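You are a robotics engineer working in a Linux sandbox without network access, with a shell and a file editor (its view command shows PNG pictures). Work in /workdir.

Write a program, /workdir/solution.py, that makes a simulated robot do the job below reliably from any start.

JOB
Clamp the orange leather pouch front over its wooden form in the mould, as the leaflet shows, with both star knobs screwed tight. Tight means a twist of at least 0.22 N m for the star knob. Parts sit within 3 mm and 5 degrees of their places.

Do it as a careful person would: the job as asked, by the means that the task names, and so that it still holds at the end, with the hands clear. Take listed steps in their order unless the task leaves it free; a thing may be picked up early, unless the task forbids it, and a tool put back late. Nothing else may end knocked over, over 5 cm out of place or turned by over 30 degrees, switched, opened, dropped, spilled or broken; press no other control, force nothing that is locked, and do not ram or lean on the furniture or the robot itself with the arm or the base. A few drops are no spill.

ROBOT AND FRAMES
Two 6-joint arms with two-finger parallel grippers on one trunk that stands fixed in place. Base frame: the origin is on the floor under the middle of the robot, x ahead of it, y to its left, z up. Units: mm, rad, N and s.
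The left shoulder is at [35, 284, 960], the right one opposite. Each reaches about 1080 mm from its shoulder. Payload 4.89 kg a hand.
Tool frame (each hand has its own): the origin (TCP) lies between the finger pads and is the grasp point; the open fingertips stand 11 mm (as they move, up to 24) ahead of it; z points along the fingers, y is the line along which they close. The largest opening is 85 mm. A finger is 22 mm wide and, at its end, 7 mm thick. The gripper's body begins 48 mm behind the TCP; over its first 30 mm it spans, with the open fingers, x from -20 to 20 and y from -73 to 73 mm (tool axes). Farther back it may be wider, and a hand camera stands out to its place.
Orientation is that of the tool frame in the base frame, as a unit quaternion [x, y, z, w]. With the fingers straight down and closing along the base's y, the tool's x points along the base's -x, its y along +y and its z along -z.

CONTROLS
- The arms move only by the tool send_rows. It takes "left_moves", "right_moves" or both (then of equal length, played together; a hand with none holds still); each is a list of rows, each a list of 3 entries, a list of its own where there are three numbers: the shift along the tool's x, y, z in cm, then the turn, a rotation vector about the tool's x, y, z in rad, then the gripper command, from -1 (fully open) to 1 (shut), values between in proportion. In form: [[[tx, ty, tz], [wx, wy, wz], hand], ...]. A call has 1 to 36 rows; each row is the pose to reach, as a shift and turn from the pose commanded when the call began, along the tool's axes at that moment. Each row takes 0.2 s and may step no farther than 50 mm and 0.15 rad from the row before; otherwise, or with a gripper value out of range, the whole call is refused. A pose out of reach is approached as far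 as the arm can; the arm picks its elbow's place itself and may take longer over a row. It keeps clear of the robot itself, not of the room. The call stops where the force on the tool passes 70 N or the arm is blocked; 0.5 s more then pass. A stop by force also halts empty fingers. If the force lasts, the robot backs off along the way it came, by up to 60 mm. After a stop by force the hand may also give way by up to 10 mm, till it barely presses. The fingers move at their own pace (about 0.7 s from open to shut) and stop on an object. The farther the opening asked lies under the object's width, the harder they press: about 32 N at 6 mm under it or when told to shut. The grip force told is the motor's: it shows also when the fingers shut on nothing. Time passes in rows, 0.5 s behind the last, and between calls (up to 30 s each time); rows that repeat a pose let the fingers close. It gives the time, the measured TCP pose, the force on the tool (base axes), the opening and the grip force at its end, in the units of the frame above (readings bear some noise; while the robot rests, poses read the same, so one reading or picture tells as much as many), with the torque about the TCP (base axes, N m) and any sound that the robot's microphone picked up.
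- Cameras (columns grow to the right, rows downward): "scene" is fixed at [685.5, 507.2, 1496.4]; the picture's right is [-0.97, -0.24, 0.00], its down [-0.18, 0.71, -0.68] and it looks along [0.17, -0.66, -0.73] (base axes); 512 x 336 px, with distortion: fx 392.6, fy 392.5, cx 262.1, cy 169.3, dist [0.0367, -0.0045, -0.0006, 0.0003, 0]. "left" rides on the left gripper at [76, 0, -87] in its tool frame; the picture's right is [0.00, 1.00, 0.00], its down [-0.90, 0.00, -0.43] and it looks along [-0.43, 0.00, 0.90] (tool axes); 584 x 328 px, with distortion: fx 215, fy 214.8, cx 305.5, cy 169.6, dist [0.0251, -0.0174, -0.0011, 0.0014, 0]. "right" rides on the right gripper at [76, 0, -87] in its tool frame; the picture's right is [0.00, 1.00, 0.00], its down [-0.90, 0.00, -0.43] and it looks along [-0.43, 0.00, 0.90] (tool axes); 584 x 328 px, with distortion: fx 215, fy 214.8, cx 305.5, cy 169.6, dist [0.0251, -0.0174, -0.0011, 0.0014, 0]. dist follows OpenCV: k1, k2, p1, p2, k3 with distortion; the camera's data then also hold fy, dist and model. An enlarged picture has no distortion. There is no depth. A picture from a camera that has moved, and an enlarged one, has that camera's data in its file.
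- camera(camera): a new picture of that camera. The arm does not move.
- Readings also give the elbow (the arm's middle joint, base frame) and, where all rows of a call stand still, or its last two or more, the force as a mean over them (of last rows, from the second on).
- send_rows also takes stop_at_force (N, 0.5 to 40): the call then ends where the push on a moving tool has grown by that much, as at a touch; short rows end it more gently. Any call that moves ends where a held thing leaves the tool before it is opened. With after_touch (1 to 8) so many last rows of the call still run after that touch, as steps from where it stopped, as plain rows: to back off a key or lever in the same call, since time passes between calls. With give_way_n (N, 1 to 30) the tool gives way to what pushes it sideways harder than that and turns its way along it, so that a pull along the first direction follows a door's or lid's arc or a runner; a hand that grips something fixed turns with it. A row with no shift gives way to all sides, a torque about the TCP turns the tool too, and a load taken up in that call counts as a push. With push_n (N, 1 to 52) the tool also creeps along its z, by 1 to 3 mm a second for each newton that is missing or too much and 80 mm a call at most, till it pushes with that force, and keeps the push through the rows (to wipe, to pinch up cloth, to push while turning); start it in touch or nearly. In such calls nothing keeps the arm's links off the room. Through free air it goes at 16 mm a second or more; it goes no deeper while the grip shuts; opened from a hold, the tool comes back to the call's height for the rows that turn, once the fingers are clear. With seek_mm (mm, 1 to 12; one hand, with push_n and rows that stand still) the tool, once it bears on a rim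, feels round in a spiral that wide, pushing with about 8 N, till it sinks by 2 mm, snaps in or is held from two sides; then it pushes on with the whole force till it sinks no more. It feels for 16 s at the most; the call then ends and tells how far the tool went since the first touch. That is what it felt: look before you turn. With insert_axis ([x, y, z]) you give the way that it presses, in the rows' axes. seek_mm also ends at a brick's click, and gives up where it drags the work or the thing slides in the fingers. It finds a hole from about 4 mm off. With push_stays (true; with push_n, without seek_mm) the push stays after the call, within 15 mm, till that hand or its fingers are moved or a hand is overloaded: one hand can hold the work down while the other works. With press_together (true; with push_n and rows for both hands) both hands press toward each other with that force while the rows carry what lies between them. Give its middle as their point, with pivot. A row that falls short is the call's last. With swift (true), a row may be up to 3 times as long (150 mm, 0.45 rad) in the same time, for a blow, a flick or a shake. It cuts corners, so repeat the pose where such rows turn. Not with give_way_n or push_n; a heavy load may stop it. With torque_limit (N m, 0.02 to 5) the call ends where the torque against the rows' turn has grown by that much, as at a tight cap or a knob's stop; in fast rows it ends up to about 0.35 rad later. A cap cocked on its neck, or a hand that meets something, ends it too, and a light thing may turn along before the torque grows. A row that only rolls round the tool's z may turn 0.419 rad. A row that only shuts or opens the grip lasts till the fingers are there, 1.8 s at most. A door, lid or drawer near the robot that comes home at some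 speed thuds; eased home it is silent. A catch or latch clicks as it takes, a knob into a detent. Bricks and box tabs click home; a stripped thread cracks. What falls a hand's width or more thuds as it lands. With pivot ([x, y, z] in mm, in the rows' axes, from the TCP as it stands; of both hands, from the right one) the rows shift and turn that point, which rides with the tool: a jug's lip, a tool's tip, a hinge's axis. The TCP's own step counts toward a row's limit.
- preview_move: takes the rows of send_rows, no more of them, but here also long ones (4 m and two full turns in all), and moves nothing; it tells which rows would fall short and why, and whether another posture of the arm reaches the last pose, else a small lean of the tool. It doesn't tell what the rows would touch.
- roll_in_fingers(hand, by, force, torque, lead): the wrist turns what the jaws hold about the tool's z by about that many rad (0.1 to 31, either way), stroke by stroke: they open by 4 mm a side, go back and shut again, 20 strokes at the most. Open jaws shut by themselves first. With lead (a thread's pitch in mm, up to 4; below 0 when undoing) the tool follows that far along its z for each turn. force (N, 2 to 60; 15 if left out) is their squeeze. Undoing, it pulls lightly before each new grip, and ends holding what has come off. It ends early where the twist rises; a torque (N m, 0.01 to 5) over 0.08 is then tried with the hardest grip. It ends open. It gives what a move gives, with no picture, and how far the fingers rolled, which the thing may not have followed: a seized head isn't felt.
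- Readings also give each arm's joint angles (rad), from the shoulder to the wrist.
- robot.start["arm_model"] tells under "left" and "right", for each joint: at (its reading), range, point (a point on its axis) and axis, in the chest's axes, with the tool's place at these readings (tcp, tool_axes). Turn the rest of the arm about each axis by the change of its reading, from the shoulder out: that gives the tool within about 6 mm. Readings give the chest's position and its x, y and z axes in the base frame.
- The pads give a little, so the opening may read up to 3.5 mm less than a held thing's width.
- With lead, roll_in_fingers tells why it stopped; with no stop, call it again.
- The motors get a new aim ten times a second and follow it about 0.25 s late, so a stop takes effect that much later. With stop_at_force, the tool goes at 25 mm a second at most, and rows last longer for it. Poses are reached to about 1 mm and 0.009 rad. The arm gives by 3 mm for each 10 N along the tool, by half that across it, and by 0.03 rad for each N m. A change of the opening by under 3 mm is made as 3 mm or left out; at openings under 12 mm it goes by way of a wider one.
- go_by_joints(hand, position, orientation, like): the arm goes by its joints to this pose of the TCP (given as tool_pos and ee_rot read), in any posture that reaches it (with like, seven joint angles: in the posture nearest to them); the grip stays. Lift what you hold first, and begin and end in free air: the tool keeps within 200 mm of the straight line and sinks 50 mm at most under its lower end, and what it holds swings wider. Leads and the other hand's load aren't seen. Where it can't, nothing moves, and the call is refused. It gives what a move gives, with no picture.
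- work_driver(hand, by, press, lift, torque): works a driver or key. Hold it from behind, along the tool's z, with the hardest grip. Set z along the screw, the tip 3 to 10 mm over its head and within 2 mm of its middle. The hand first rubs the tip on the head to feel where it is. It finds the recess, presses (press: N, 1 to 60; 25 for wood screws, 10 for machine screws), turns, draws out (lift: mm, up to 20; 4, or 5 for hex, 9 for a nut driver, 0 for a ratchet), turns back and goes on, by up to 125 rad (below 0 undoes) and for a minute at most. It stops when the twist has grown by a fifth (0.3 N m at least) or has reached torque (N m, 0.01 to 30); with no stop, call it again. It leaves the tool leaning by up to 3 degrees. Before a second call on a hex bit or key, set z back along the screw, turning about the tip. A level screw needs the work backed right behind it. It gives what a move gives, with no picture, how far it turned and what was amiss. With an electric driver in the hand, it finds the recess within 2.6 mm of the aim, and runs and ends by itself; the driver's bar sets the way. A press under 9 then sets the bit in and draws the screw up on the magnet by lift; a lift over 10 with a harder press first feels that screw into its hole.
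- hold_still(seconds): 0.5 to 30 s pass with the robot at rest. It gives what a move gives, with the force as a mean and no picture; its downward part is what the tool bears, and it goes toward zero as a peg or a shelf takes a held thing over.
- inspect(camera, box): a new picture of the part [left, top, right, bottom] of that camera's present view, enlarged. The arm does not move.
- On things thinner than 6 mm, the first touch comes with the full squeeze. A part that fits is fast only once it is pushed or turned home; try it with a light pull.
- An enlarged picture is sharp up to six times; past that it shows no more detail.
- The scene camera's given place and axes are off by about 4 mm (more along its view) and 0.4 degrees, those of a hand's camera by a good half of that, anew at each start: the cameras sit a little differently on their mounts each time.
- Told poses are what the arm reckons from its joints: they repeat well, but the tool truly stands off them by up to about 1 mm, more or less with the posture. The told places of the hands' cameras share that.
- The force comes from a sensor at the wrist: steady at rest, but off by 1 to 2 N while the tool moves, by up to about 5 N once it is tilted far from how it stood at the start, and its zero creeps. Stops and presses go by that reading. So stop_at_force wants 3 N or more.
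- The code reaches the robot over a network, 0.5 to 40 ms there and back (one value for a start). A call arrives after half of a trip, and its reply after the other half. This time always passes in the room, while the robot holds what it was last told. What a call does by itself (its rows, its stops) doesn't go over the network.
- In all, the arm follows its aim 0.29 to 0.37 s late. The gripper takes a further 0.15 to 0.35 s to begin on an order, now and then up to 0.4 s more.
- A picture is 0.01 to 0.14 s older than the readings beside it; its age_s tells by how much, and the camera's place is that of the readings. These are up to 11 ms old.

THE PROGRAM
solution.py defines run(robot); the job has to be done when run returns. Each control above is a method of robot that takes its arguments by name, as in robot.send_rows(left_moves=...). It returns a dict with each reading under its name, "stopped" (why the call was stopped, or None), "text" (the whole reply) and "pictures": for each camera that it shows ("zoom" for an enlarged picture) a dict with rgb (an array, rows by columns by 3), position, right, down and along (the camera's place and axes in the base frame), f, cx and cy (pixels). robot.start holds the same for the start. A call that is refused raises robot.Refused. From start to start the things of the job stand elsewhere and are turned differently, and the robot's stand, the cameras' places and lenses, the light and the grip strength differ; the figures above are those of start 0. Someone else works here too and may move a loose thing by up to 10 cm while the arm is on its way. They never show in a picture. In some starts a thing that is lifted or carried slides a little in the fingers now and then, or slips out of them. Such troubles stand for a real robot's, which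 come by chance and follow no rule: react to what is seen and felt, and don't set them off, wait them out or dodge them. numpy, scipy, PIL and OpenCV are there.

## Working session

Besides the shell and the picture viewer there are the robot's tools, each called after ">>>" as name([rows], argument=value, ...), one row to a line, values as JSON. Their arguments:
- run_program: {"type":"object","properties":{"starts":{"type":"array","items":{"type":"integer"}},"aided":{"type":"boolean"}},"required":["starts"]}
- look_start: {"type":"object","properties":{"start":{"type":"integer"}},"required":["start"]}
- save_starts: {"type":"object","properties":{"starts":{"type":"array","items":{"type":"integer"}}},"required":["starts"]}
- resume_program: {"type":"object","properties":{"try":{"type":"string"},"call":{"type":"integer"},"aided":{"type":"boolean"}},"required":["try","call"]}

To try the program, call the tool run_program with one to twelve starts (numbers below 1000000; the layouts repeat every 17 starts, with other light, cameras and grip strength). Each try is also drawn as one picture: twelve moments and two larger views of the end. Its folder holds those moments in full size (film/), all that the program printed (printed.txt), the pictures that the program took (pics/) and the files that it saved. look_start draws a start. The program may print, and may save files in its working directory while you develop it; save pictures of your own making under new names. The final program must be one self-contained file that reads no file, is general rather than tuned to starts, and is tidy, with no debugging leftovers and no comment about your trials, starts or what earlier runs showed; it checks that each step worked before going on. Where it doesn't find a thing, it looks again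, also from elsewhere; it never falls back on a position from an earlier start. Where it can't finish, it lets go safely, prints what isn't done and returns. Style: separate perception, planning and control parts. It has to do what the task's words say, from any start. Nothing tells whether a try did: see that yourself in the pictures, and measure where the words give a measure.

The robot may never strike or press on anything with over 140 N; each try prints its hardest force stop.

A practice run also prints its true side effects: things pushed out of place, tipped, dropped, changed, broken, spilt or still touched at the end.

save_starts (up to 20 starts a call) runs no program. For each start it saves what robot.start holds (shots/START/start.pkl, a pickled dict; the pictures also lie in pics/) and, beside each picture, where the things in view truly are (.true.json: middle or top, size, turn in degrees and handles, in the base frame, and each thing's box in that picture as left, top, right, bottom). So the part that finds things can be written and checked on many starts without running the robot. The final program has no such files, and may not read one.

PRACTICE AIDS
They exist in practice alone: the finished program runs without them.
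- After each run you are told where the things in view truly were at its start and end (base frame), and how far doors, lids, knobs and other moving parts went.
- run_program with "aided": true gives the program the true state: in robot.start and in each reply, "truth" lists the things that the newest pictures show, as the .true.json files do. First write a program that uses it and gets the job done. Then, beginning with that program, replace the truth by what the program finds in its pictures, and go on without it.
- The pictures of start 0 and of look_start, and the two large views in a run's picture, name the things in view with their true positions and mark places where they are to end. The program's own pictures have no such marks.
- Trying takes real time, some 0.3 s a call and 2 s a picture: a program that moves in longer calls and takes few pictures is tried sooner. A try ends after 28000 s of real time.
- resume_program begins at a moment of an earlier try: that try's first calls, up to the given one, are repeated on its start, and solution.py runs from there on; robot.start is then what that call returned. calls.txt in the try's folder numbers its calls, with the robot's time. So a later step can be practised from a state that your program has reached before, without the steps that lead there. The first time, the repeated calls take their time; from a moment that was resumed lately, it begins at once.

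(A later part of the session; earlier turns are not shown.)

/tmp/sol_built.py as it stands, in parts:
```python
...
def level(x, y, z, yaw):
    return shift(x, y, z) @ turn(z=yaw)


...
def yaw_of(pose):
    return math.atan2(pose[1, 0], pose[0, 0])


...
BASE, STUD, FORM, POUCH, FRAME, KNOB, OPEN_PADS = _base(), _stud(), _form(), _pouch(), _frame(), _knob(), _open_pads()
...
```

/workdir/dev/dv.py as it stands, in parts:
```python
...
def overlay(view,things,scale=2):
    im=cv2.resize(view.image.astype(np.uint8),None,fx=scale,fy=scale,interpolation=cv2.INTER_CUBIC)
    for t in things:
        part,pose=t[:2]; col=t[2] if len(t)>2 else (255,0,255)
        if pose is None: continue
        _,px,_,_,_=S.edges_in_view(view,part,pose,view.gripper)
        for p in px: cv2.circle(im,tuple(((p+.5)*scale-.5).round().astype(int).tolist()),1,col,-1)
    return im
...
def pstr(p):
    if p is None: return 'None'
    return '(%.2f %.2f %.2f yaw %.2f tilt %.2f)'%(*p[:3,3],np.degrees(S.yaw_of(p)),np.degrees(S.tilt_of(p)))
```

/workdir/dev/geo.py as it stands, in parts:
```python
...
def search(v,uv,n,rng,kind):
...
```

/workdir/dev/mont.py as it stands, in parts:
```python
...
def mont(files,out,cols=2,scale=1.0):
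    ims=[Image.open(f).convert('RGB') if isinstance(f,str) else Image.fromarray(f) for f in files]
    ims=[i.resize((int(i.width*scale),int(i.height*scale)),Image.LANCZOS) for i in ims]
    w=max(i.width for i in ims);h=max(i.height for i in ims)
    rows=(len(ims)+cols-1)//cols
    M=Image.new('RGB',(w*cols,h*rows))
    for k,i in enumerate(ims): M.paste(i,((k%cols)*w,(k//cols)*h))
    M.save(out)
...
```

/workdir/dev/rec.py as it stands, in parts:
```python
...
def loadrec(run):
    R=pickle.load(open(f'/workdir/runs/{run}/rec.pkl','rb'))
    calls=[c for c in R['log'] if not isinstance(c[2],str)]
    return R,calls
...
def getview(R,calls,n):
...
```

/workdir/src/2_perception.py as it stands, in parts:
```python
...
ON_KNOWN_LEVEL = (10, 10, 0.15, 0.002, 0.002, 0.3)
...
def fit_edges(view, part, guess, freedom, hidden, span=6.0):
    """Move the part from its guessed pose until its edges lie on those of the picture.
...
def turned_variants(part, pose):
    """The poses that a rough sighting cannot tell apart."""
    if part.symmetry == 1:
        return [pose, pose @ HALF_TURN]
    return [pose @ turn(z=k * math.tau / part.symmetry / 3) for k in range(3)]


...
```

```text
[ 97  139.8] PLAN star knob right into_mould=True cost 0.04 grasp [-0.  0. 36.] lean 0.00 goal (857.9 -245.8 784.5 yaw -0.5 tilt 0.0)
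[ 99  143.7]   mould True (859.1 -157.7 752.5 yaw -90.4 tilt 0.0)
[101  146.2]   lying star knob guess (907.4 -466.2 752.8 yaw -22.5 tilt 0.0) -> (907.9 -467.6 752.8 yaw -22.3 tilt 0.0)
[105  152.7]   held star knob tool-in-part [-0.4  0.6 36.6] change [-0.1  0.  -0. ] rot [-0.1  0.6  0. ]
[108  156.0]   held star knob tool-in-part [-0.6  0.  36.4] change [ 0.1 -0.  -0.1] rot [ 0.   0.9 -0. ]
[111  160.1]   stud (858.5 -245.7 752.5 yaw -90.4 tilt 0.0) -> (857.3 -246.1 752.5 yaw -90.4 tilt 0.0)
[113  161.8]   held star knob tool-in-part [-0.5  0.1 36.3] change [0.1 0.  0. ] rot [ 0.1 -0.3  0. ]
[115  165.3]    ~ send_rows right [857.1, -246.2, 829.5] F [-0.1, -0.2, 1.6] T [0.07, -0.02, 0.04] gap 36.8 ['stopped in row 7 (right hand): TOUCH']
[115  165.3]   felt True: part in base frame (88.6 -0.7 40.6 yaw 90.1 tilt 0.1) F [-0.1 -0.2  1.6]
[117  166.7]   knob (857.5 -246.5 793.2 yaw -0.1 tilt 0.1) in tool [-0.2  0.1 36.4]
[117  166.7] PLAN star knob right into_mould=True cost 0.06 grasp [-0.  0. 36.] lean 0.00 goal (859.8 -69.7 784.5 yaw 29.6 tilt 0.0)
[120  170.7]   mould True (859.4 -158.1 752.5 yaw -90.4 tilt 0.0)
[122  173.5]   lying star knob guess (904.1 -378.2 750.7 yaw -1.0 tilt 0.0) -> (904.1 -378.5 750.7 yaw -0.6 tilt 0.0)
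[126  179.6]   held star knob tool-in-part [ 1.1 -0.3 33.8] change [-1.4 -0.3  2.1] rot [-0.3  0.9 -0.5]
[129  183.8]   held star knob tool-in-part [ 1.  -0.  33.9] change [-1.4 -0.   2.4] rot [-0.2  0.7 -0.6]
[132  188.8]   stud (860.0 -70.1 752.5 yaw -90.4 tilt 0.0) -> (859.5 -70.8 752.5 yaw -90.4 tilt 0.0)
[134  190.5]   held star knob tool-in-part [ 1.1 -0.1 33.8] change [-0.   0.   0.1] rot [ 0.1 -0.1  0.2]
[136  194.0]    ~ send_rows right [860.5, -70.0, 826.8] F [-0.9, -0.3, 2.4] T [0.01, -0.01, 0.02] gap 36.8 ['stopped in row 7 (right hand): TOUCH']
[136  194.0]   felt True: part in base frame (-87.6 -0.6 40.4 yaw 120.2 tilt 0.1) F [-0.9 -0.3  2.4]
[138  195.4]   knob (859.8 -70.5 793.2 yaw 29.4 tilt 0.1) in tool [ 1.3 -0.1 33.9]
Done: the pouch front is clamped over its form and both star knobs are tight.
[141  202.4] END cpu 5.2

start 25: the program ran to its end; ended at 201 s after 128 calls; force stops 0; side effects: none; picture: runs/013_start25/film.png
truly, at the start (base frame, mm): mould base middle [744.0, -57.0, 775.0], turned 87.0 degrees; pouch form middle [769.0, 176.0, 764.0], turned 76.0 degrees; moulded pouch front middle [854.0, 168.0, 766.0], turned -91.0 degrees; clamp frame middle [746.0, -301.0, 768.0], turned -91.0 degrees; star knob middle [866.0, -273.0, 764.0], turned -101.0 degrees; star knob middle [850.0, -342.0, 764.0], turned -91.0 degrees
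truly, at the end (base frame, mm): mould base middle [744.0, -57.0, 775.0], turned 87.0 degrees; pouch form middle [745.0, -58.0, 782.0], turned 87.0 degrees; moulded pouch front middle [745.0, -58.0, 784.0], turned 87.0 degrees; clamp frame middle [744.0, -57.0, 779.0], turned 87.0 degrees; star knob middle [739.0, -145.0, 805.0], turned -93.0 degrees; star knob middle [749.0, 30.0, 805.0], turned -63.0 degrees
art [-0.5 39.  26.2] change [0.  0.  0.1] rot [ 0.1 -0.   0. ]
[ 79  129.9]   felt False: part in base frame (0.2 -0.5 42.4 yaw -0.0 tilt 0.1) F [-0.2  0.7 -1.4]
[ 84  136.3]   lying clamp frame guess (743.3 -57.4 773.5 yaw 87.2 tilt 0.0) -> (743.2 -57.3 774.0 yaw 87.2 tilt 0.0)
[ 84  136.3] PLAN star knob right into_mould=True cost 0.04 grasp [-0.  0. 36.] lean 0.00 goal (747.7 30.5 784.5 yaw -2.8 tilt 0.0)
[ 86  140.3]   mould True (744.2 -57.3 752.5 yaw 87.3 tilt 0.0)
[ 88  143.5]   lying star knob guess (851.5 -341.1 751.3 yaw -30.5 tilt 0.0) -> (851.1 -342.9 751.3 yaw -29.0 tilt 0.0)
[ 92  150.3]   held star knob tool-in-part [ 0.8  0.5 34.2] change [-1.2 -0.6  2.7] rot [ 0.1  0.5 -1.6]
[ 95  154.8]   held star knob tool-in-part [ 0.7  0.2 34.5] change [-1.   0.   1.7] rot [ 0.4  0.5 -1.6]
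[ 98  159.8]   stud (748.4 30.6 752.5 yaw 87.3 tilt 0.0) -> (748.6 29.8 752.5 yaw 87.3 tilt 0.0)
[100  161.6]   held star knob tool-in-part [ 0.8  0.3 34.5] change [0.  0.1 0. ] rot [ 0.3 -0.1  0. ]
[102  165.0]    ~ send_rows right [749.6, 29.9, 828.6] F [-0.1, 0.1, 1.1] T [-0.04, -0.04, 0.02] gap 36.8 ['stopped in row 7 (right hand): TOUCH']
[102  165.0]   felt True: part in base frame (87.3 -0.6 41.6 yaw -89.8 tilt 0.3) F [-0.1  0.1  1.1]
[104  166.5]   knob (748.8 29.7 793.8 yaw -2.7 tilt 0.1) in tool [ 1.   0.1 34.5]
[104  166.5] PLAN star knob right into_mould=True cost 0.03 grasp [-0.  0. 36.] lean 0.00 goal (740.0 -145.2 784.5 yaw 27.3 tilt 0.0)
[107  170.6]   mould True (743.2 -57.5 752.5 yaw 87.2 tilt 0.0)
[109  172.9]   lying star knob guess (866.7 -272.1 751.3 yaw 18.9 tilt 0.0) -> (866.2 -273.5 752.9 yaw 18.8 tilt 1.8)
[113  178.9]   held star knob tool-in-part [ 0.2  1.  35.4] change [-1.3 -0.7  0.8] rot [ 0.1  2.2 -0. ]
[116  183.2]   held star knob tool-in-part [ 0.3 -0.  35.4] change [-1.4 -0.1  0.9] rot [-0.3  1.8 -0.2]
[119  187.5]   stud (739.0 -145.4 752.5 yaw 87.2 tilt 0.0) -> (739.0 -145.8 752.5 yaw 87.2 tilt 0.0)
[121  189.2]   held star knob tool-in-part [ 0.2 -0.  35.4] change [-0.2  0.  -0. ] rot [0.1 0.4 0.2]
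[123  192.6]    ~ send_rows right [739.5, -146.0, 829.7] F [-1.2, 0.0, 1.4] T [-0.05, -0.08, 0.01] gap 36.8 ['stopped in row 7 (right hand): TOUCH']
[123  192.6]   felt True: part in base frame (-88.7 -0.3 41.8 yaw -60.1 tilt 0.1) F [-1.2  0.   1.4]
[125  194.1]   knob (739.1 -145.9 793.8 yaw 27.1 tilt 0.1) in tool [ 1.4 -0.2 35.5]
Done: the pouch front is clamped over its form and both star knobs are tight.
[128  200.7] END cpu 4.6

start 26: the program ran to its end; ended at 193 s after 131 calls; force stops 0; side effects: none; picture: runs/013_start26/film.png
truly, at the start (base frame, mm): mould base middle [744.0, -130.0, 775.0], turned -109.0 degrees; pouch form middle [641.0, 92.0, 764.0], turned -90.0 degrees; moulded pouch front middle [746.0, 92.0, 766.0], turned -90.0 degrees; clamp frame middle [646.0, -378.0, 768.0], turned -90.0 degrees; star knob middle [751.0, -338.0, 764.0], turned -90.0 degrees; star knob middle [745.0, -411.0, 764.0], turned -166.0 degrees; pouch mould board middle [681.0, -128.0, 751.0], turned -90.0 degrees
truly, at the end (base frame, mm): mould base middle [742.0, -133.0, 775.0], turned -109.0 degrees; pouch form middle [742.0, -133.0, 782.0], turned -110.0 degrees; moulded pouch front middle [743.0, -133.0, 784.0], turned -110.0 degrees; clamp frame middle [742.0, -134.0, 779.0], turned -110.0 degrees; star knob middle [713.0, -216.0, 805.0], turned -80.0 degrees; star knob middle [772.0, -50.0, 805.0], turned -140.0 degrees
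.8] change [-0.   0.2 -4.7] rot [ 1.2 -0.2 -0.1]
[ 82  124.2]   felt False: part in base frame (0.9 -0.3 42.3 yaw -0.2 tilt 0.2) F [ 0.2 -0.1 -0.8]
[ 87  130.6]   lying clamp frame guess (742.3 -132.8 772.8 yaw -109.5 tilt 0.0) -> (742.5 -133.5 773.8 yaw -109.9 tilt 0.0)
[ 87  130.6] PLAN star knob right into_mould=True cost 0.04 grasp [-0.  0. 36.] lean 0.00 goal (713.0 -215.8 783.8 yaw 40.5 tilt 0.0)
[ 89  134.5]   mould True (742.3 -133.6 751.8 yaw -109.9 tilt 0.0)
[ 91  136.4]   lying star knob guess (750.7 -339.2 751.5 yaw 29.5 tilt 0.0) -> (751.3 -338.3 751.5 yaw 30.0 tilt 0.0)
[ 95  142.8]   held star knob tool-in-part [-0.6 -0.6 35.3] change [-0.6  0.8  1.2] rot [ 0.4  0.6 -0.2]
[ 98  146.8]   held star knob tool-in-part [ 0.2  0.  35.6] change [-0.1  0.5  0.6] rot [ 0.9 -0.2 -0.1]
[101  150.3]   stud (712.4 -216.4 751.8 yaw -109.9 tilt 0.0) -> (713.0 -216.0 751.8 yaw -109.9 tilt 0.0)
[103  151.9]   held star knob tool-in-part [ 0.2  0.  35.7] change [ 0. -0. -0.] rot [ 0.  -0.  -0.1]
[105  155.2]    ~ send_rows right [712.9, -216.0, 828.7] F [0.0, 0.0, 0.8] T [0.02, -0.03, 0.02] gap 36.6 ['stopped in row 6 (right hand): TOUCH']
[105  155.2]   felt True: part in base frame (87.5 0.2 41.2 yaw 149.9 tilt 0.3) F [0.  0.  0.8]
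[107  156.6]   knob (713.0 -216.1 793.2 yaw 40.3 tilt 0.0) in tool [ 0.4  0.2 35.7]
[107  156.6] PLAN star knob right into_mould=True cost 0.04 grasp [-0.  0. 36.] lean 0.00 goal (772.2 -50.9 783.8 yaw 40.1 tilt 0.0)
[110  161.4]   mould True (741.7 -134.1 751.8 yaw -110.0 tilt 0.0)
[112  164.5]   lying star knob guess (744.6 -412.6 751.5 yaw 13.4 tilt 0.0) -> (744.9 -411.3 751.5 yaw 73.3 tilt 0.0)
[116  170.3]   held star knob tool-in-part [-0.6 -0.4 35. ] change [-0.4  0.2  1. ] rot [-0.4  0.7  0.1]
[119  174.6]   held star knob tool-in-part [-0.7  0.  35.1] change [0.1 0.1 1.2] rot [ 0.2  1.  -0. ]
[122  180.0]   stud (771.8 -51.4 751.8 yaw -110.0 tilt 0.0) -> (771.0 -50.3 751.8 yaw -110.0 tilt 0.0)
[124  181.7]   held star knob tool-in-part [-0.8  0.1 35.1] change [-0.1  0.1 -0. ] rot [0.3 0.3 0.4]
[126  185.0]    ~ send_rows right [770.6, -50.7, 828.0] F [-0.5, -0.1, 1.4] T [0.05, -0.01, 0.01] gap 36.6 ['stopped in row 7 (right hand): TOUCH']
[126  185.0]   felt True: part in base frame (-89.0 -1.0 41.1 yaw 149.9 tilt 0.3) F [-0.5 -0.1  1.4]
[128  186.5]   knob (771.6 -50.1 792.8 yaw 39.6 tilt 0.1) in tool [-0.1  0.1 35.2]
Done: the pouch front is clamped over its form and both star knobs are tight.
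[131  193.2] END cpu 4.8

start 28: the program ran to its end; ended at 194 s after 134 calls; force stops 0; side effects: none; picture: runs/013_start28/film.png
truly, at the start (base frame, mm): mould base middle [782.0, -73.0, 775.0], turned -24.0 degrees; pouch form middle [749.0, 135.0, 764.0], turned -90.0 degrees; moulded pouch front middle [854.0, 135.0, 766.0], turned -90.0 degrees; clamp frame middle [755.0, -335.0, 768.0], turned -90.0 degrees; star knob middle [860.0, -295.0, 764.0], turned -90.0 degrees; star knob middle [860.0, -375.0, 764.0], turned -90.0 degrees; pouch mould board middle [789.0, -85.0, 751.0], turned -90.0 degrees
truly, at the end (base frame, mm): mould base middle [782.0, -73.0, 775.0], turned -24.0 degrees; pouch form middle [782.0, -73.0, 782.0], turned -24.0 degrees; moulded pouch front middle [782.0, -73.0, 784.0], turned -25.0 degrees; clamp frame middle [783.0, -73.0, 779.0], turned -24.0 degrees; star knob middle [862.0, -109.0, 805.0], turned -84.0 degrees; star knob middle [702.0, -37.0, 805.0], turned -54.0 degrees
21.5]   lying star knob guess (863.9 -296.3 750.4 yaw -28.8 tilt 0.0) -> (860.8 -294.1 750.4 yaw -32.2 tilt 0.0)
[ 88  128.2]   held star knob tool-in-part [ 1.   1.5 34. ] change [-0.7 -1.2  2.7] rot [-0.2  0.3  2. ]
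[ 91  131.7]   held star knob tool-in-part [ 0.9  1.4 34.1] change [-0.9 -1.7  2.2] rot [-0.4 -0.   2.1]
[ 94  135.7]   stud (864.1 -108.9 752.7 yaw -24.3 tilt 0.0) -> (862.1 -109.5 752.7 yaw -24.3 tilt 0.0)
[ 96  137.5]   held star knob tool-in-part [ 1.   1.5 33.9] change [-0.  -0.1  0.2] rot [-0.1 -0.1  0.2]
[ 98  140.9]    ~ send_rows right [863.8, -108.8, 827.4] F [-0.3, -0.1, 2.0] T [-0.01, -0.03, 0.01] gap 36.8 ['stopped in row 7 (right hand): TOUCH']
[ 98  140.9]   felt True: part in base frame (86.7 -1.7 40.9 yaw 0.2 tilt 0.2) F [-0.3 -0.1  2. ]
[100  142.6]   knob (862.2 -109.8 793.5 yaw -24.1 tilt 0.1) in tool [ 1.8 -0.1 33.9]
[101  144.1] PLAN star knob right into_mould=True cost 0.06 grasp [-0.  0. 36.] lean 0.00 goal (703.6 -36.5 784.7 yaw 65.7 tilt 0.0)
[104  147.9]   mould True (783.9 -72.8 752.7 yaw -24.4 tilt 0.0)
[106  151.1]   lying star knob guess (864.0 -377.1 750.4 yaw 30.2 tilt 0.0) -> (864.3 -376.4 748.3 yaw 28.8 tilt 5.3)
[110  157.4]   held star knob tool-in-part [ 1.1 -1.5 31.5] change [-3.3  3.3  5.1] rot [3.8 3.7 1.2]
Trying again: the star knob is not between the fingers.
[111  159.5] PLAN star knob right into_mould=True cost 0.07 grasp [-0.  0. 36.] lean 0.00 goal (703.7 -36.5 784.7 yaw 65.6 tilt 0.0)
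[113  162.6]   mould True (783.7 -73.2 752.7 yaw -24.4 tilt 0.0)
[115  165.8]   lying star knob guess (864.3 -376.4 748.3 yaw 28.8 tilt 5.3) -> (859.7 -374.9 754.0 yaw 30.0 tilt 0.0)
[119  171.8]   held star knob tool-in-part [ 0.  -0.3 37. ] change [-0.2  0.4 -0.5] rot [ 0.   0.3 -0.1]
[122  175.5]   held star knob tool-in-part [-0.1 -0.  37.4] change [-0.3  0.1 -1.2] rot [ 0.2  0.6 -0.2]
[126  182.4]   stud (703.5 -36.9 752.7 yaw -24.4 tilt 0.0) -> (701.8 -36.9 752.7 yaw -24.4 tilt 0.0)
[128  184.2]   held star knob tool-in-part [ 0.  -0.1 37.3] change [0.  0.1 0.1] rot [ 0.  -0.2 -0. ]
[130  187.6]    ~ send_rows right [702.0, -36.6, 831.0] F [-0.6, 0.1, 1.1] T [-0.02, -0.06, 0.0] gap 36.8 ['stopped in row 7 (right hand): TOUCH']
[130  187.6]   felt True: part in base frame (-89.6 -0.4 41.0 yaw 90.0 tilt 0.1) F [-0.6  0.1  1.1]
[132  189.1]   knob (701.8 -36.8 793.3 yaw 65.6 tilt 0.1) in tool [ 0.2 -0.1 37.5]
Done: the pouch front is clamped over its form and both star knobs are tight.
[134  194.3] END cpu 5.2

start 29: the program ran to its end; ended at 262 s after 156 calls; force stops 0; side effects: none; picture: runs/013_start29/film.png
truly, at the start (base frame, mm): mould base middle [839.0, 54.0, 775.0], turned 93.0 degrees; pouch form middle [691.0, 292.0, 764.0], turned -90.0 degrees; moulded pouch front middle [807.0, 285.0, 766.0], turned -77.0 degrees; clamp frame middle [696.0, -178.0, 768.0], turned -90.0 degrees; star knob middle [801.0, -138.0, 764.0], turned -90.0 degrees; star knob middle [816.0, -235.0, 764.0], turned 155.0 degrees; pouch mould board middle [731.0, 72.0, 751.0], turned -90.0 degrees
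truly, at the end (base frame, mm): mould base middle [839.0, 54.0, 775.0], turned 93.0 degrees; pouch form middle [839.0, 54.0, 782.0], turned 93.0 degrees; moulded pouch front middle [838.0, 55.0, 784.0], turned 93.0 degrees; clamp frame middle [839.0, 54.0, 779.0], turned 93.0 degrees; star knob middle [844.0, -34.0, 805.0], turned -88.0 degrees; star knob middle [834.0, 142.0, 805.0], turned -176.0 degrees
st 0.08 grasp [-0.  0. 36.] lean 0.00 goal (835.2 141.9 783.3 yaw 3.0 tilt 0.0)
[112  197.8]   mould True (838.3 54.5 751.3 yaw 93.3 tilt 0.0)
[114  200.3]   lying star knob guess (640.0 0.0 751.3 yaw 0.0 tilt 0.0) -> (641.2 1.2 751.3 yaw 0.1 tilt 0.0)
[118  206.7]   held star knob tool-in-part [ 0.7  0.1 35.1] change [-0.7 -0.4  0.9] rot [-0.1  0.9 -0.1]
[121  210.6]   held star knob tool-in-part [ 0.8 -0.  35.1] change [-1.2 -0.   1.2] rot [-0.   0.7 -0.1]
[124  214.9]   stud (833.2 142.3 751.3 yaw 93.3 tilt 0.0) -> (834.1 142.0 751.3 yaw 93.3 tilt 0.0)
[126  216.6]   held star knob tool-in-part [ 0.6  0.  35.2] change [-0.1  0.1 -0.2] rot [0.2 0.5 0.2]
[128  219.8]    ~ send_rows left [834.8, 142.2, 827.9] F [0.0, 0.6, 1.4] T [-0.06, 0.05, 0.02] gap 36.7 ['stopped in row 6 (left hand): TOUCH']
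[128  219.8]   felt True: part in base frame (87.7 -0.9 41.4 yaw -89.8 tilt 0.1) F [0.  0.6 1.4]
[130  221.3]   knob (834.2 141.8 792.6 yaw 3.6 tilt 0.2) in tool [ 1.3  0.1 35.1]
[130  221.3] PLAN star knob right into_mould=True cost 0.04 grasp [-0.  0. 36.] lean 0.00 goal (843.5 -33.4 783.3 yaw 33.3 tilt 0.0)
[134  230.5]   mould True (838.3 52.4 751.3 yaw 92.6 tilt 0.0)
[136  232.4]   lying star knob guess (801.9 -139.5 751.0 yaw 29.7 tilt 0.0) -> (802.0 -138.2 751.0 yaw 29.0 tilt 0.0)
[140  238.1]   held star knob tool-in-part [ 0.8  0.7 34.2] change [-1.4  0.2  2.6] rot [-0.2  0.7  0.8]
[143  241.7]   held star knob tool-in-part [ 0.5 -0.1 33.8] change [-1.3 -0.2  2.4] rot [-0.5  1.3  0.8]
[146  245.7]   stud (842.2 -35.5 751.3 yaw 92.6 tilt 0.0) -> (844.3 -34.3 751.3 yaw 92.6 tilt 0.0)
[148  247.4]   held star knob tool-in-part [ 0.5 -0.  33.9] change [ 0.   0.2 -0. ] rot [ 0.5 -0.   0.5]
[150  250.0]    ~ send_rows right [845.3, -33.7, 834.4] F [0.1, 0.0, 1.3] T [0.0, 0.01, -0.01] gap 36.7 ['stopped in row 3 (right hand): TOUCH']
[150  250.0]   felt True: part in base frame (-86.6 -2.6 49.2 yaw -60.2 tilt 0.2) F [0.1 0.  1.3]
[151  253.9]    ~ send_rows right [843.9, -34.3, 827.7] F [0.4, 0.3, 1.1] T [0.04, -0.04, -0.02] gap 36.7 ['the right tool went since the first touch: [-1.3, -0.7, -6.8]', 'stopped in row 4 (right hand): it sank and bears again, or is held from two sides']
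[151  253.9]   felt seek: part in base frame (-87.0 -1.2 42.5 yaw -60.2 tilt 0.2) F [0.4 0.3 1.1]
[153  255.3]   knob (844.0 -34.6 794.0 yaw 32.5 tilt 0.1) in tool [ 1.1 -0.  33.5]
Done: the pouch front is clamped over its form and both star knobs are tight.
[156  262.3] END cpu 13.4

start 30: the program ran to its end; ended at 207 s after 128 calls; force stops 0; side effects: none; picture: runs/013_start30/film.png
truly, at the start (base frame, mm): mould base middle [767.0, -47.0, 775.0], turned 89.0 degrees; pouch form middle [791.0, 142.0, 764.0], turned -90.0 degrees; moulded pouch front middle [896.0, 142.0, 766.0], turned -90.0 degrees; clamp frame middle [796.0, -328.0, 768.0], turned -90.0 degrees; star knob middle [901.0, -288.0, 764.0], turned -90.0 degrees; star knob middle [901.0, -368.0, 764.0], turned -90.0 degrees
truly, at the end (base frame, mm): mould base middle [767.0, -47.0, 775.0], turned 89.0 degrees; pouch form middle [766.0, -47.0, 782.0], turned 89.0 degrees; moulded pouch front middle [767.0, -47.0, 784.0], turned 89.0 degrees; clamp frame middle [766.0, -47.0, 779.0], turned 89.0 degrees; star knob middle [765.0, -135.0, 805.0], turned -92.0 degrees; star knob middle [769.0, 41.0, 805.0], turned -61.0 degrees
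.9 39.  26.6] change [ 0.1 -0.   0.1] rot [ 0.1 -0.  -0. ]
[ 80  138.4]   felt False: part in base frame (0.1 0.2 41.9 yaw -0.1 tilt 0.3) F [ 0.   0.2 -0.9]
[ 85  144.5]   lying clamp frame guess (767.4 -46.5 773.2 yaw 88.9 tilt 0.0) -> (766.9 -46.2 773.7 yaw 89.0 tilt 0.0)
[ 85  144.5] PLAN star knob right into_mould=True cost 0.04 grasp [-0.  0. 36.] lean 0.00 goal (769.0 41.5 784.2 yaw -1.1 tilt 0.0)
[ 87  149.4]   mould True (766.4 -46.3 752.2 yaw 89.1 tilt 0.0)
[ 89  152.7]   lying star knob guess (901.5 -367.8 751.8 yaw -29.5 tilt 0.0) -> (901.0 -367.8 751.8 yaw -29.9 tilt 0.0)
[ 93  159.1]   held star knob tool-in-part [ 0.1 -0.3 35. ] change [-0.5  0.   1.1] rot [-0.1  0.4 -0.1]
[ 96  163.4]   held star knob tool-in-part [-0.  -0.2 35.3] change [-0.4 -0.2  0.9] rot [-0.7  0.7 -0.1]
[ 99  168.5]   stud (767.9 41.7 752.2 yaw 89.1 tilt 0.0) -> (768.2 41.2 752.2 yaw 89.1 tilt 0.0)
[101  170.2]   held star knob tool-in-part [-0.  -0.1 35.3] change [-0.1  0.2  0. ] rot [0.4 0.1 0.2]
[103  173.4]    ~ send_rows right [768.0, 41.0, 828.5] F [-0.3, 0.8, 1.0] T [-0.14, -0.06, 0.01] gap 36.6 ['stopped in row 6 (right hand): TOUCH']
[103  173.4]   felt True: part in base frame (87.5 -0.2 41.0 yaw -89.6 tilt 0.1) F [-0.3  0.8  1. ]
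[105  174.8]   knob (768.0 41.1 793.3 yaw -1.0 tilt 0.1) in tool [ 0.3 -0.1 35.4]
[105  174.8] PLAN star knob right into_mould=True cost 0.09 grasp [-0. -0. 36.] lean 0.00 goal (765.0 -134.3 784.2 yaw -30.9 tilt 0.0)
[108  178.8]   mould True (765.8 -47.6 752.2 yaw 88.5 tilt 0.0)
[110  181.1]   lying star knob guess (901.4 -287.6 751.8 yaw -29.5 tilt 0.0) -> (901.4 -288.1 751.8 yaw -29.5 tilt 0.0)
[114  186.9]   held star knob tool-in-part [ 0.9 -0.1 36.3] change [-0.8  0.   0.9] rot [-0.2  0.5 -0.4]
[117  191.2]   held star knob tool-in-part [ 0.2  0.4 36.3] change [-0.5 -0.7 -0.1] rot [-0.5  0.6 -0.4]
[120  195.7]   stud (763.5 -135.6 752.2 yaw 88.5 tilt 0.0) -> (764.8 -135.2 752.2 yaw 88.5 tilt 0.0)
[122  197.4]   held star knob tool-in-part [ 0.2  0.5 36.2] change [ 0.  -0.   0.1] rot [ 0.1 -0.1 -0.2]
[124  200.8]    ~ send_rows right [764.9, -134.8, 829.5] F [-0.8, 0.2, 0.5] T [0.0, -0.1, 0.02] gap 36.6 ['stopped in row 7 (right hand): TOUCH']
[124  200.8]   felt True: part in base frame (-87.4 -0.9 41.1 yaw -120.1 tilt 0.2) F [-0.8  0.2  0.5]
[126  202.2]   knob (764.5 -135.1 793.4 yaw -31.5 tilt 0.1) in tool [ 0.9  0.  36.3]
Done: the pouch front is clamped over its form and both star knobs are tight.
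[128  207.4] END cpu 5.4

start 31: the program ran to its end; ended at 203 s after 145 calls; force stops 0; side effects: none; picture: runs/013_start31/film.png
truly, at the start (base frame, mm): mould base middle [777.0, -117.0, 775.0], turned -128.0 degrees; pouch form middle [674.0, 80.0, 764.0], turned -88.0 degrees; moulded pouch front middle [802.0, 88.0, 766.0], turned 85.0 degrees; clamp frame middle [694.0, -389.0, 768.0], turned -88.0 degrees; star knob middle [798.0, -346.0, 764.0], turned -88.0 degrees; star knob middle [800.0, -426.0, 764.0], turned -88.0 degrees; pouch mould board middle [721.0, -138.0, 751.0], turned -88.0 degrees
truly, at the end (base frame, mm): mould base middle [777.0, -118.0, 775.0], turned -128.0 degrees; pouch form middle [778.0, -117.0, 782.0], turned -128.0 degrees; moulded pouch front middle [778.0, -118.0, 784.0], turned -129.0 degrees; clamp frame middle [778.0, -117.0, 779.0], turned -128.0 degrees; star knob middle [831.0, -48.0, 805.0], turned -68.0 degrees; star knob middle [723.0, -187.0, 805.0], turned -68.0 degrees
  -0.  -0.1] rot [-0.1 -0.1  0. ]
[ 96  134.9]   felt False: part in base frame (-0.2 -0.1 42.9 yaw -0.5 tilt 0.2) F [-0.2 -1.  -0.8]
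[101  141.3]   lying clamp frame guess (777.8 -117.2 773.3 yaw -128.0 tilt 0.0) -> (777.9 -117.1 773.9 yaw -128.4 tilt 0.0)
[101  141.3] PLAN star knob right into_mould=True cost 0.03 grasp [-0.  0. 36.] lean 0.00 goal (723.6 -186.5 784.3 yaw 52.0 tilt 0.0)
[103  144.5]   mould True (777.7 -117.9 752.3 yaw -128.3 tilt 0.0)
[105  147.1]   lying star knob guess (800.8 -426.4 753.5 yaw 31.4 tilt 0.0) -> (800.1 -426.2 753.5 yaw 31.8 tilt 0.0)
[109  153.5]   held star knob tool-in-part [ 0.2 -0.4 37.1] change [-0.3  0.5 -0.5] rot [ 0.2  0.4 -0.1]
[112  157.2]   held star knob tool-in-part [ 0.  -0.2 37.4] change [-0.4  0.2 -1.1] rot [ 0.   0.6 -0.2]
[115  161.3]   stud (723.2 -187.0 752.3 yaw -128.3 tilt 0.0) -> (722.9 -187.0 752.3 yaw -128.3 tilt 0.0)
[117  163.1]   held star knob tool-in-part [ 0.1 -0.1 37.4] change [ 0.1  0.1 -0. ] rot [ 0.2 -0.3  0.2]
[119  166.3]    ~ send_rows right [723.3, -187.1, 830.4] F [-0.2, -0.2, 0.6] T [0.04, -0.02, 0.01] gap 36.7 ['stopped in row 6 (right hand): TOUCH']
[119  166.3]   felt True: part in base frame (88.0 0.1 40.7 yaw 180.0 tilt 0.1) F [-0.2 -0.2  0.6]
[121  167.8]   knob (723.2 -187.3 793.1 yaw 51.7 tilt 0.1) in tool [ 0.5 -0.1 37.3]
[121  167.8] PLAN star knob right into_mould=True cost 0.04 grasp [-0.  0. 36.] lean 0.00 goal (832.3 -48.9 784.3 yaw 51.7 tilt 0.0)
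[124  171.8]   mould True (778.3 -117.7 752.3 yaw -128.3 tilt 0.0)
[126  174.5]   lying star knob guess (798.3 -346.4 753.5 yaw 31.8 tilt 0.0) -> (797.7 -346.5 753.5 yaw 31.9 tilt 0.0)
[130  180.4]   held star knob tool-in-part [-0.3 -0.8 36.8] change [-0.1  0.4 -0.4] rot [ 0.1  0.4 -0.2]
[133  184.8]   held star knob tool-in-part [ 0.2 -0.2 37.4] change [-0.4  0.6 -1.2] rot [ 0.5  0.3 -0.2]
[137  191.2]   stud (832.8 -48.6 752.3 yaw -128.3 tilt 0.0) -> (831.0 -48.6 752.3 yaw -128.3 tilt 0.0)
[139  193.0]   held star knob tool-in-part [ 0.2 -0.1 37.5] change [ 0.   0.1 -0.1] rot [ 0.3 -0.   0.2]
[141  196.2]    ~ send_rows right [831.7, -48.5, 830.5] F [0.2, -0.3, 1.6] T [0.06, -0.01, 0.02] gap 36.7 ['stopped in row 6 (right hand): TOUCH']
[141  196.2]   felt True: part in base frame (-87.2 -1.3 40.6 yaw -179.9 tilt 0.4) F [ 0.2 -0.3  1.6]
[143  197.7]   knob (831.4 -48.6 793.1 yaw 51.7 tilt 0.1) in tool [ 0.6 -0.1 37.4]
Done: the pouch front is clamped over its form and both star knobs are tight.
[145  203.2] END cpu 6.7

start 32: the program ran to its end; ended at 231 s after 149 calls; force stops 0; side effects: none; picture: runs/013_start32/film.png
truly, at the start (base frame, mm): mould base middle [720.0, -57.0, 775.0], turned 24.0 degrees; pouch form middle [693.0, 177.0, 764.0], turned -91.0 degrees; moulded pouch front middle [826.0, 165.0, 766.0], turned -118.0 degrees; clamp frame middle [690.0, -293.0, 768.0], turned -91.0 degrees; star knob middle [796.0, -254.0, 764.0], turned -91.0 degrees; star knob middle [811.0, -336.0, 764.0], turned 21.0 degrees; pouch mould board middle [730.0, -43.0, 751.0], turned -91.0 degrees
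truly, at the end (base frame, mm): mould base middle [720.0, -57.0, 775.0], turned 24.0 degrees; pouch form middle [721.0, -57.0, 782.0], turned 24.0 degrees; moulded pouch front middle [721.0, -58.0, 784.0], turned 24.0 degrees; clamp frame middle [721.0, -57.0, 779.0], turned 24.0 degrees; star knob middle [801.0, -21.0, 805.0], turned -65.0 degrees; star knob middle [640.0, -93.0, 805.0], turned 54.0 degrees
 -0.1 35. ]
[102  161.3] PLAN star knob right into_mould=True cost 0.09 grasp [-0.  0. 36.] lean 0.00 goal (640.6 -93.3 784.4 yaw 54.3 tilt 0.0)
[105  165.3]   mould True (720.3 -56.7 752.4 yaw 24.3 tilt 0.0)
[107  168.1]   lying star knob guess (812.5 -336.2 750.9 yaw 21.1 tilt 0.0) -> (814.0 -337.7 748.6 yaw 20.3 tilt 4.6)
[111  174.4]   held star knob None
Trying again: the star knob is not to be seen in the fingers.
[112  177.0] PLAN star knob right into_mould=True cost 0.10 grasp [-0.  0. 36.] lean 0.00 goal (640.1 -92.9 784.4 yaw 24.3 tilt 0.0)
[114  180.1]   mould True (720.3 -57.5 752.4 yaw 24.1 tilt 0.0)
[116  182.9]   lying star knob guess (814.0 -337.7 748.6 yaw 20.3 tilt 4.6) -> None
[118  182.9]   lying star knob guess (844.4 -281.9 752.4 yaw 0.0 tilt 0.0) -> (847.7 -277.0 746.9 yaw 26.4 tilt 1.5)
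Trying again: the star knob is no longer where it was.
[118  182.9] PLAN star knob right into_mould=True cost 0.08 grasp [-0.  0. 36.] lean 0.00 goal (639.9 -93.5 784.4 yaw 54.1 tilt 0.0)
[120  188.3]   mould True (720.5 -57.0 752.4 yaw 24.3 tilt 0.0)
[122  191.0]   lying star knob guess (847.7 -277.0 746.9 yaw 26.4 tilt 1.5) -> (843.5 -286.1 747.7 yaw 25.2 tilt 4.8)
[126  197.3]   held star knob tool-in-part [ 1.3 -1.7 31. ] change [-2.4  3.7  5.4] rot [4.2 3.  1.1]
Trying again: the star knob is not between the fingers.
[127  199.5] PLAN star knob right into_mould=True cost 0.09 grasp [-0.  0. 36.] lean 0.00 goal (640.3 -93.2 784.4 yaw 54.3 tilt 0.0)
[129  202.2]   mould True (720.5 -56.8 752.4 yaw 24.2 tilt 0.0)
[131  205.0]   lying star knob guess (843.5 -286.1 747.7 yaw 25.2 tilt 4.8) -> (839.3 -283.4 753.3 yaw 26.1 tilt 0.0)
[135  211.0]   held star knob tool-in-part [ 0.2  0.1 36.5] change [-0.  -0.1 -0.4] rot [0.1 0.3 0. ]
[138  214.6]   held star knob tool-in-part [-0.   0.2 36.7] change [-0.   0.1 -0.5] rot [ 0.5  0.1 -0. ]
[141  219.5]   stud (640.3 -92.9 752.4 yaw 24.2 tilt 0.0) -> (639.7 -92.9 752.4 yaw 24.2 tilt 0.0)
[143  221.2]   held star knob tool-in-part [ 0.   0.2 36.6] change [0.  0.  0.1] rot [-0.1 -0.1 -0.1]
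[145  224.5]    ~ send_rows right [639.5, -93.1, 829.9] F [0.0, 0.0, 1.2] T [0.02, -0.03, 0.0] gap 36.7 ['stopped in row 6 (right hand): TOUCH']
[145  224.5]   felt True: part in base frame (-88.8 0.0 40.9 yaw 29.8 tilt 0.0) F [0.  0.  1.2]
[147  226.2]   knob (640.1 -93.2 793.0 yaw 54.2 tilt 0.1) in tool [-0.1  0.  36.8]
Done: the pouch front is clamped over its form and both star knobs are tight.
[149  231.3] END cpu 8.7

start 33: the program ran to its end; ended at 214 s after 142 calls; force stops 0; side effects: none; picture: runs/013_start33/film.png
truly, at the start (base frame, mm): mould base middle [721.0, -174.0, 775.0], turned 2.0 degrees; pouch form middle [733.0, 111.0, 764.0], turned -173.0 degrees; moulded pouch front middle [846.0, 92.0, 766.0], turned -90.0 degrees; clamp frame middle [746.0, -378.0, 768.0], turned -90.0 degrees; star knob middle [851.0, -338.0, 764.0], turned -90.0 degrees; star knob middle [851.0, -418.0, 764.0], turned -90.0 degrees
truly, at the end (base frame, mm): mould base middle [721.0, -174.0, 775.0], turned 2.0 degrees; pouch form middle [721.0, -174.0, 782.0], turned 2.0 degrees; moulded pouch front middle [721.0, -175.0, 784.0], turned 2.0 degrees; clamp frame middle [721.0, -174.0, 779.0], turned 3.0 degrees; star knob middle [809.0, -171.0, 805.0], turned -88.0 degrees; star knob middle [633.0, -178.0, 805.0], turned -58.0 degrees
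6 -173.9 752.2 yaw 2.3 tilt 0.0)
[ 96  152.9]   lying star knob guess (851.8 -418.6 751.5 yaw -30.6 tilt 0.0) -> None
[ 98  152.9]   lying star knob guess (822.5 -377.5 752.2 yaw 0.0 tilt 0.0) -> (822.3 -375.7 752.2 yaw 29.1 tilt 0.0)
Trying again: the star knob is no longer where it was.
[ 98  152.9] PLAN star knob right into_mould=True cost 0.09 grasp [-0.  0. 36.] lean 0.00 goal (808.5 -170.3 784.2 yaw 32.3 tilt 0.0)
[100  157.5]   mould True (721.3 -173.7 752.2 yaw 2.5 tilt 0.0)
[102  159.7]   lying star knob guess (851.8 -338.1 751.5 yaw 30.2 tilt 0.0) -> (851.7 -337.5 751.5 yaw 89.5 tilt 0.0)
[106  165.5]   held star knob tool-in-part [ 1.4 -0.4 35.4] change [-1.4  0.2  1.3] rot [0.2 0.8 0.4]
[109  169.7]   held star knob tool-in-part [ 1.4 -0.1 35.2] change [-1.6 -0.1  1.1] rot [-0.2  0.3  0.6]
[112  173.6]   stud (809.2 -169.8 752.2 yaw 2.5 tilt 0.0) -> (808.7 -170.9 752.2 yaw 2.5 tilt 0.0)
[114  175.4]   held star knob tool-in-part [ 1.5 -0.1 35.1] change [0. 0. 0.] rot [ 0.  -0.2  0. ]
[116  178.8]    ~ send_rows right [810.1, -170.2, 828.4] F [0.2, 0.1, 0.8] T [-0.03, -0.05, 0.01] gap 36.7 ['stopped in row 7 (right hand): TOUCH']
[116  178.8]   felt True: part in base frame (87.6 -0.9 41.1 yaw 29.9 tilt 0.2) F [0.2 0.1 0.8]
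[118  180.2]   knob (809.4 -170.6 793.2 yaw 32.3 tilt 0.0) in tool [ 1.6 -0.1 35.2]
[119  181.7] PLAN star knob right into_mould=True cost 0.09 grasp [-0.  0. 36.] lean 0.00 goal (633.4 -177.5 784.2 yaw 62.5 tilt 0.0)
[122  185.6]   mould True (720.8 -173.8 752.2 yaw 2.3 tilt 0.0)
[124  188.3]   lying star knob guess (822.3 -375.7 752.2 yaw 29.1 tilt 0.0) -> (822.2 -375.8 752.3 yaw 29.0 tilt 0.0)
[128  194.1]   held star knob tool-in-part [ 0.7 -0.7 35.4] change [-0.8  1.   0.7] rot [ 0.3  0.7 -0.1]
[131  198.4]   held star knob tool-in-part [ 0.5 -0.7 35.7] change [-0.5  0.9  0.5] rot [0.4 0.1 0. ]
[134  203.1]   stud (632.9 -177.4 752.2 yaw 2.3 tilt 0.0) -> (633.1 -177.6 752.2 yaw 2.3 tilt 0.0)
[136  204.8]   held star knob tool-in-part [ 0.5 -0.6 35.7] change [ 0.1  0.1 -0. ] rot [ 0.3 -0.1  0.2]
[138  208.0]    ~ send_rows right [633.7, -177.6, 829.1] F [0.3, -0.5, 0.7] T [0.07, 0.04, 0.02] gap 36.7 ['stopped in row 6 (right hand): TOUCH']
[138  208.0]   felt True: part in base frame (-88.0 -0.3 41.2 yaw 60.2 tilt 0.2) F [ 0.3 -0.5  0.7]
[140  209.5]   knob (633.4 -177.6 793.3 yaw 62.4 tilt 0.1) in tool [ 0.9  0.1 36. ]
Done: the pouch front is clamped over its form and both star knobs are tight.
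[142  214.0] END cpu 7.9
```

```bash
cd /workdir; for d in runs/013_*; do echo "== $d"; grep -E "Trying|PLAN.*False|felt seek|left the tool|REFUSED|Not fin" $d/printed.txt | cut -c1-170; grep "  held" $d/printed.txt | python3 -c "
import sys,re
prev=None
for l in sys.stdin:
    m=re.search(r'held (.*?) tool-in-part .*change \[(.*?)\] rot \[(.*?)\]',l)
    if m:
        c=[float(x) for x in m[2].split()]; r=[float(x) for x in m[3].split()]
        if min(c)<-2.2 and c[2]<-2.2 or max(map(abs,r))>3 and c[2]<2 or abs(c[0])>2.2 and c[2]<2: print('   SLIDE',l.strip()[:130])
"; done
```

```text
== runs/013_start19
[ 70  100.9]    ~ send_rows right [836.0, -378.2, 840.8] F [0.6, 1.0, 0.6] T [-0.12, 0.09, -0.01] gap 0.0 ['stopped in row 6 (right hand): the held thing left the tool']
Trying again: the part slipped out of the fingers.
[ 93  133.0]    ~ send_rows right [843.0, -376.4, 841.0] F [0.1, 0.5, -0.5] T [-0.07, 0.01, 0.0] gap 0.0 ['stopped in row 6 (right hand): the held thing left the tool']
Trying again: the part slipped out of the fingers.
   SLIDE [164  227.2]   held star knob tool-in-part [ 0.7 -0.2 34.7] change [ 0.1 -0.1  0.1] rot [-0.3 -0.   7.4]
== runs/013_start20
Trying again: the star knob is not to be seen in the fingers.
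Trying again: the star knob is no longer where it was.
== runs/013_start22
[ 27   32.2]    ~ send_rows left [785.6, 153.8, 842.8] F [-0.1, -0.2, 0.2] T [0.01, 0.01, 0.02] gap 17.7 ['stopped in row 8 (left hand): the held thing left the tool']
Trying again: the part slipped out of the fingers.
[ 98  145.3]    ~ send_rows right [808.8, -179.3, 841.9] F [0.1, 0.1, -0.1] T [-0.01, 0.0, 0.0] gap 0.0 ['stopped in row 8 (right hand): the held thing left the tool']
Trying again: the part slipped out of the fingers.
Trying again: the star knob is not between the fingers.
   SLIDE [ 78  109.2]   held pouch front tool-in-part [ 1.1  0.4 33.5] change [-0.2 -0.1 -6.1] rot [0.5 0.  0.5]
   SLIDE [179  265.4]   held star knob tool-in-part [ 0.  -0.2 36.6] change [ 0.1 -0.1  0.4] rot [ 0.  -0.5  6.8]
== runs/013_start24
[ 37   45.1] PLAN pouch front left into_mould=False cost 1.16 grasp [-4.  0. 29.] lean 0.20 goal (740.0 -80.0 751.9 yaw -90.0 tilt 0.0)
== runs/013_start25
== runs/013_start26
[ 55   87.7]   felt seek: part in base frame (3.6 -1.2 21.3 yaw 1.0 tilt 0.6) F [4.6 6.7 6.7]
   SLIDE [ 58   90.8]   held pouch front tool-in-part [ 0.4  0.1 31.8] change [ 0.1  0.  -3.6] rot [ 0.   0.5 -0.1]
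   SLIDE [ 76  115.8]   held clamp frame tool-in-part [ 2.2 39.  27. ] change [-2.3 -0.  -0.9] rot [-0.   0.2 -0. ]
   SLIDE [ 80  121.3]   held clamp frame tool-in-part [ 2.2 39.4 30.8] change [-0.   0.2 -4.7] rot [ 1.2 -0.2 -0.1]
== runs/013_start28
Trying again: the star knob is not between the fingers.
== runs/013_start29
[ 86  143.9] PLAN star knob right into_mould=False cost 0.05 grasp [-0.  0. 36.] lean 0.00 goal (640.0 0.0 751.3 yaw 0.0 tilt 0.0)
Trying again: the star knob is not between the fingers.
[ 94  164.0] PLAN star knob right into_mould=False cost 0.06 grasp [-0.  0. 36.] lean 0.00 goal (640.0 0.0 751.3 yaw 0.0 tilt 0.0)
[151  253.9]   felt seek: part in base frame (-87.0 -1.2 42.5 yaw -60.2 tilt 0.2) F [0.4 0.3 1.1]
   SLIDE [ 55   87.3]   held pouch front tool-in-part [-0.2 -0.1 32.2] change [-0.2  0.1 -4.7] rot [-0.1  0.9 -0.2]
== runs/013_start30
== runs/013_start31
[ 67   94.3]    ~ send_rows right [733.3, -387.6, 841.5] F [-0.3, -0.5, -0.4] T [0.08, -0.03, 0.0] gap 0.0 ['stopped in row 6 (right hand): the held thing left the tool']
Trying again: the part slipped out of the fingers.
   SLIDE [ 29   31.6]   held form tool-in-part [ 0.3 -0.  34.5] change [-0.3 -0.  -6.2] rot [-0.   0.3  0. ]
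== runs/013_start32
Trying again: the star knob is not to be seen in the fingers.
Trying again: the star knob is no longer where it was.
Trying again: the star knob is not between the fingers.
== runs/013_start33
Trying again: the star knob is not to be seen in the fingers.
Trying again: the star knob is no longer where it was.
```

```bash
cd /workdir/dev && python3 - <<'E'
from rec import *
ims=[]
for run,n in [('013_start28',106),('013_start28',115),('013_start32',107),('013_start32',122),('013_start32',131),('013_start22',158)]:
    R,calls=loadrec(run); v,th=getview(R,calls,n); part,g=th[0]
    g=level(*g[:2,3],752.4,yaw_of(g))
    fits=[fit_edges(v,KNOB,q,ON_KNOWN_LEVEL,v.gripper,9) for q in turned_variants(KNOB,g)]
    print(run,n,[(round(f.support,2),pstr(f.pose)) for f in fits])
    f=max(fits,key=lambda f:f.support)
    im=overlay(v,[(KNOB,th[1][1],(255,0,255)),(KNOB,f.pose,(0,255,255))]); h,w=im.shape[:2]
    im=np.clip(im.astype(float)*1.6,0,255).astype(np.uint8)
    ims.append(im[:,w//2-h//2:w//2+h//2])
mont(ims,'/tmp/o.png',3,0.8)
E
```

```text
013_start28 106 [(0.95, '(860.61 -374.86 752.44 yaw 29.46 tilt 0.01)'), (0.95, '(860.60 -374.86 752.44 yaw 29.73 tilt 0.01)'), (0.96, '(860.61 -374.84 752.43 yaw 89.29 tilt 0.01)')]
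013_start28 115 [(0.99, '(860.30 -375.02 752.44 yaw 29.92 tilt 0.01)'), (0.99, '(860.31 -375.02 752.44 yaw 29.84 tilt 0.01)'), (0.98, '(860.31 -375.01 752.44 yaw 89.78 tilt 0.01)')]
013_start32 107 [(0.98, '(810.91 -335.91 752.44 yaw 20.48 tilt 0.01)'), (0.98, '(810.91 -335.92 752.44 yaw 20.58 tilt 0.01)'), (0.98, '(810.90 -335.91 752.44 yaw 80.34 tilt 0.01)')]
013_start32 122 [(0.96, '(840.28 -283.82 752.44 yaw 26.41 tilt 0.01)'), (0.96, '(840.29 -283.82 752.44 yaw 26.55 tilt 0.01)'), (0.97, '(840.27 -283.82 752.44 yaw 86.24 tilt 0.01)')]
013_start32 131 [(0.98, '(839.58 -283.54 752.44 yaw 26.12 tilt 0.01)'), (0.98, '(839.58 -283.53 752.44 yaw 26.20 tilt 0.01)'), (0.97, '(839.59 -283.54 752.44 yaw 86.04 tilt 0.01)')]
013_start22 158 [(0.96, '(913.73 -273.85 752.44 yaw -23.67 tilt 0.01)'), (0.97, '(913.73 -273.85 752.44 yaw -23.58 tilt 0.01)'), (0.96, '(913.76 -273.86 752.43 yaw 36.26 tilt 0.01)')]
```

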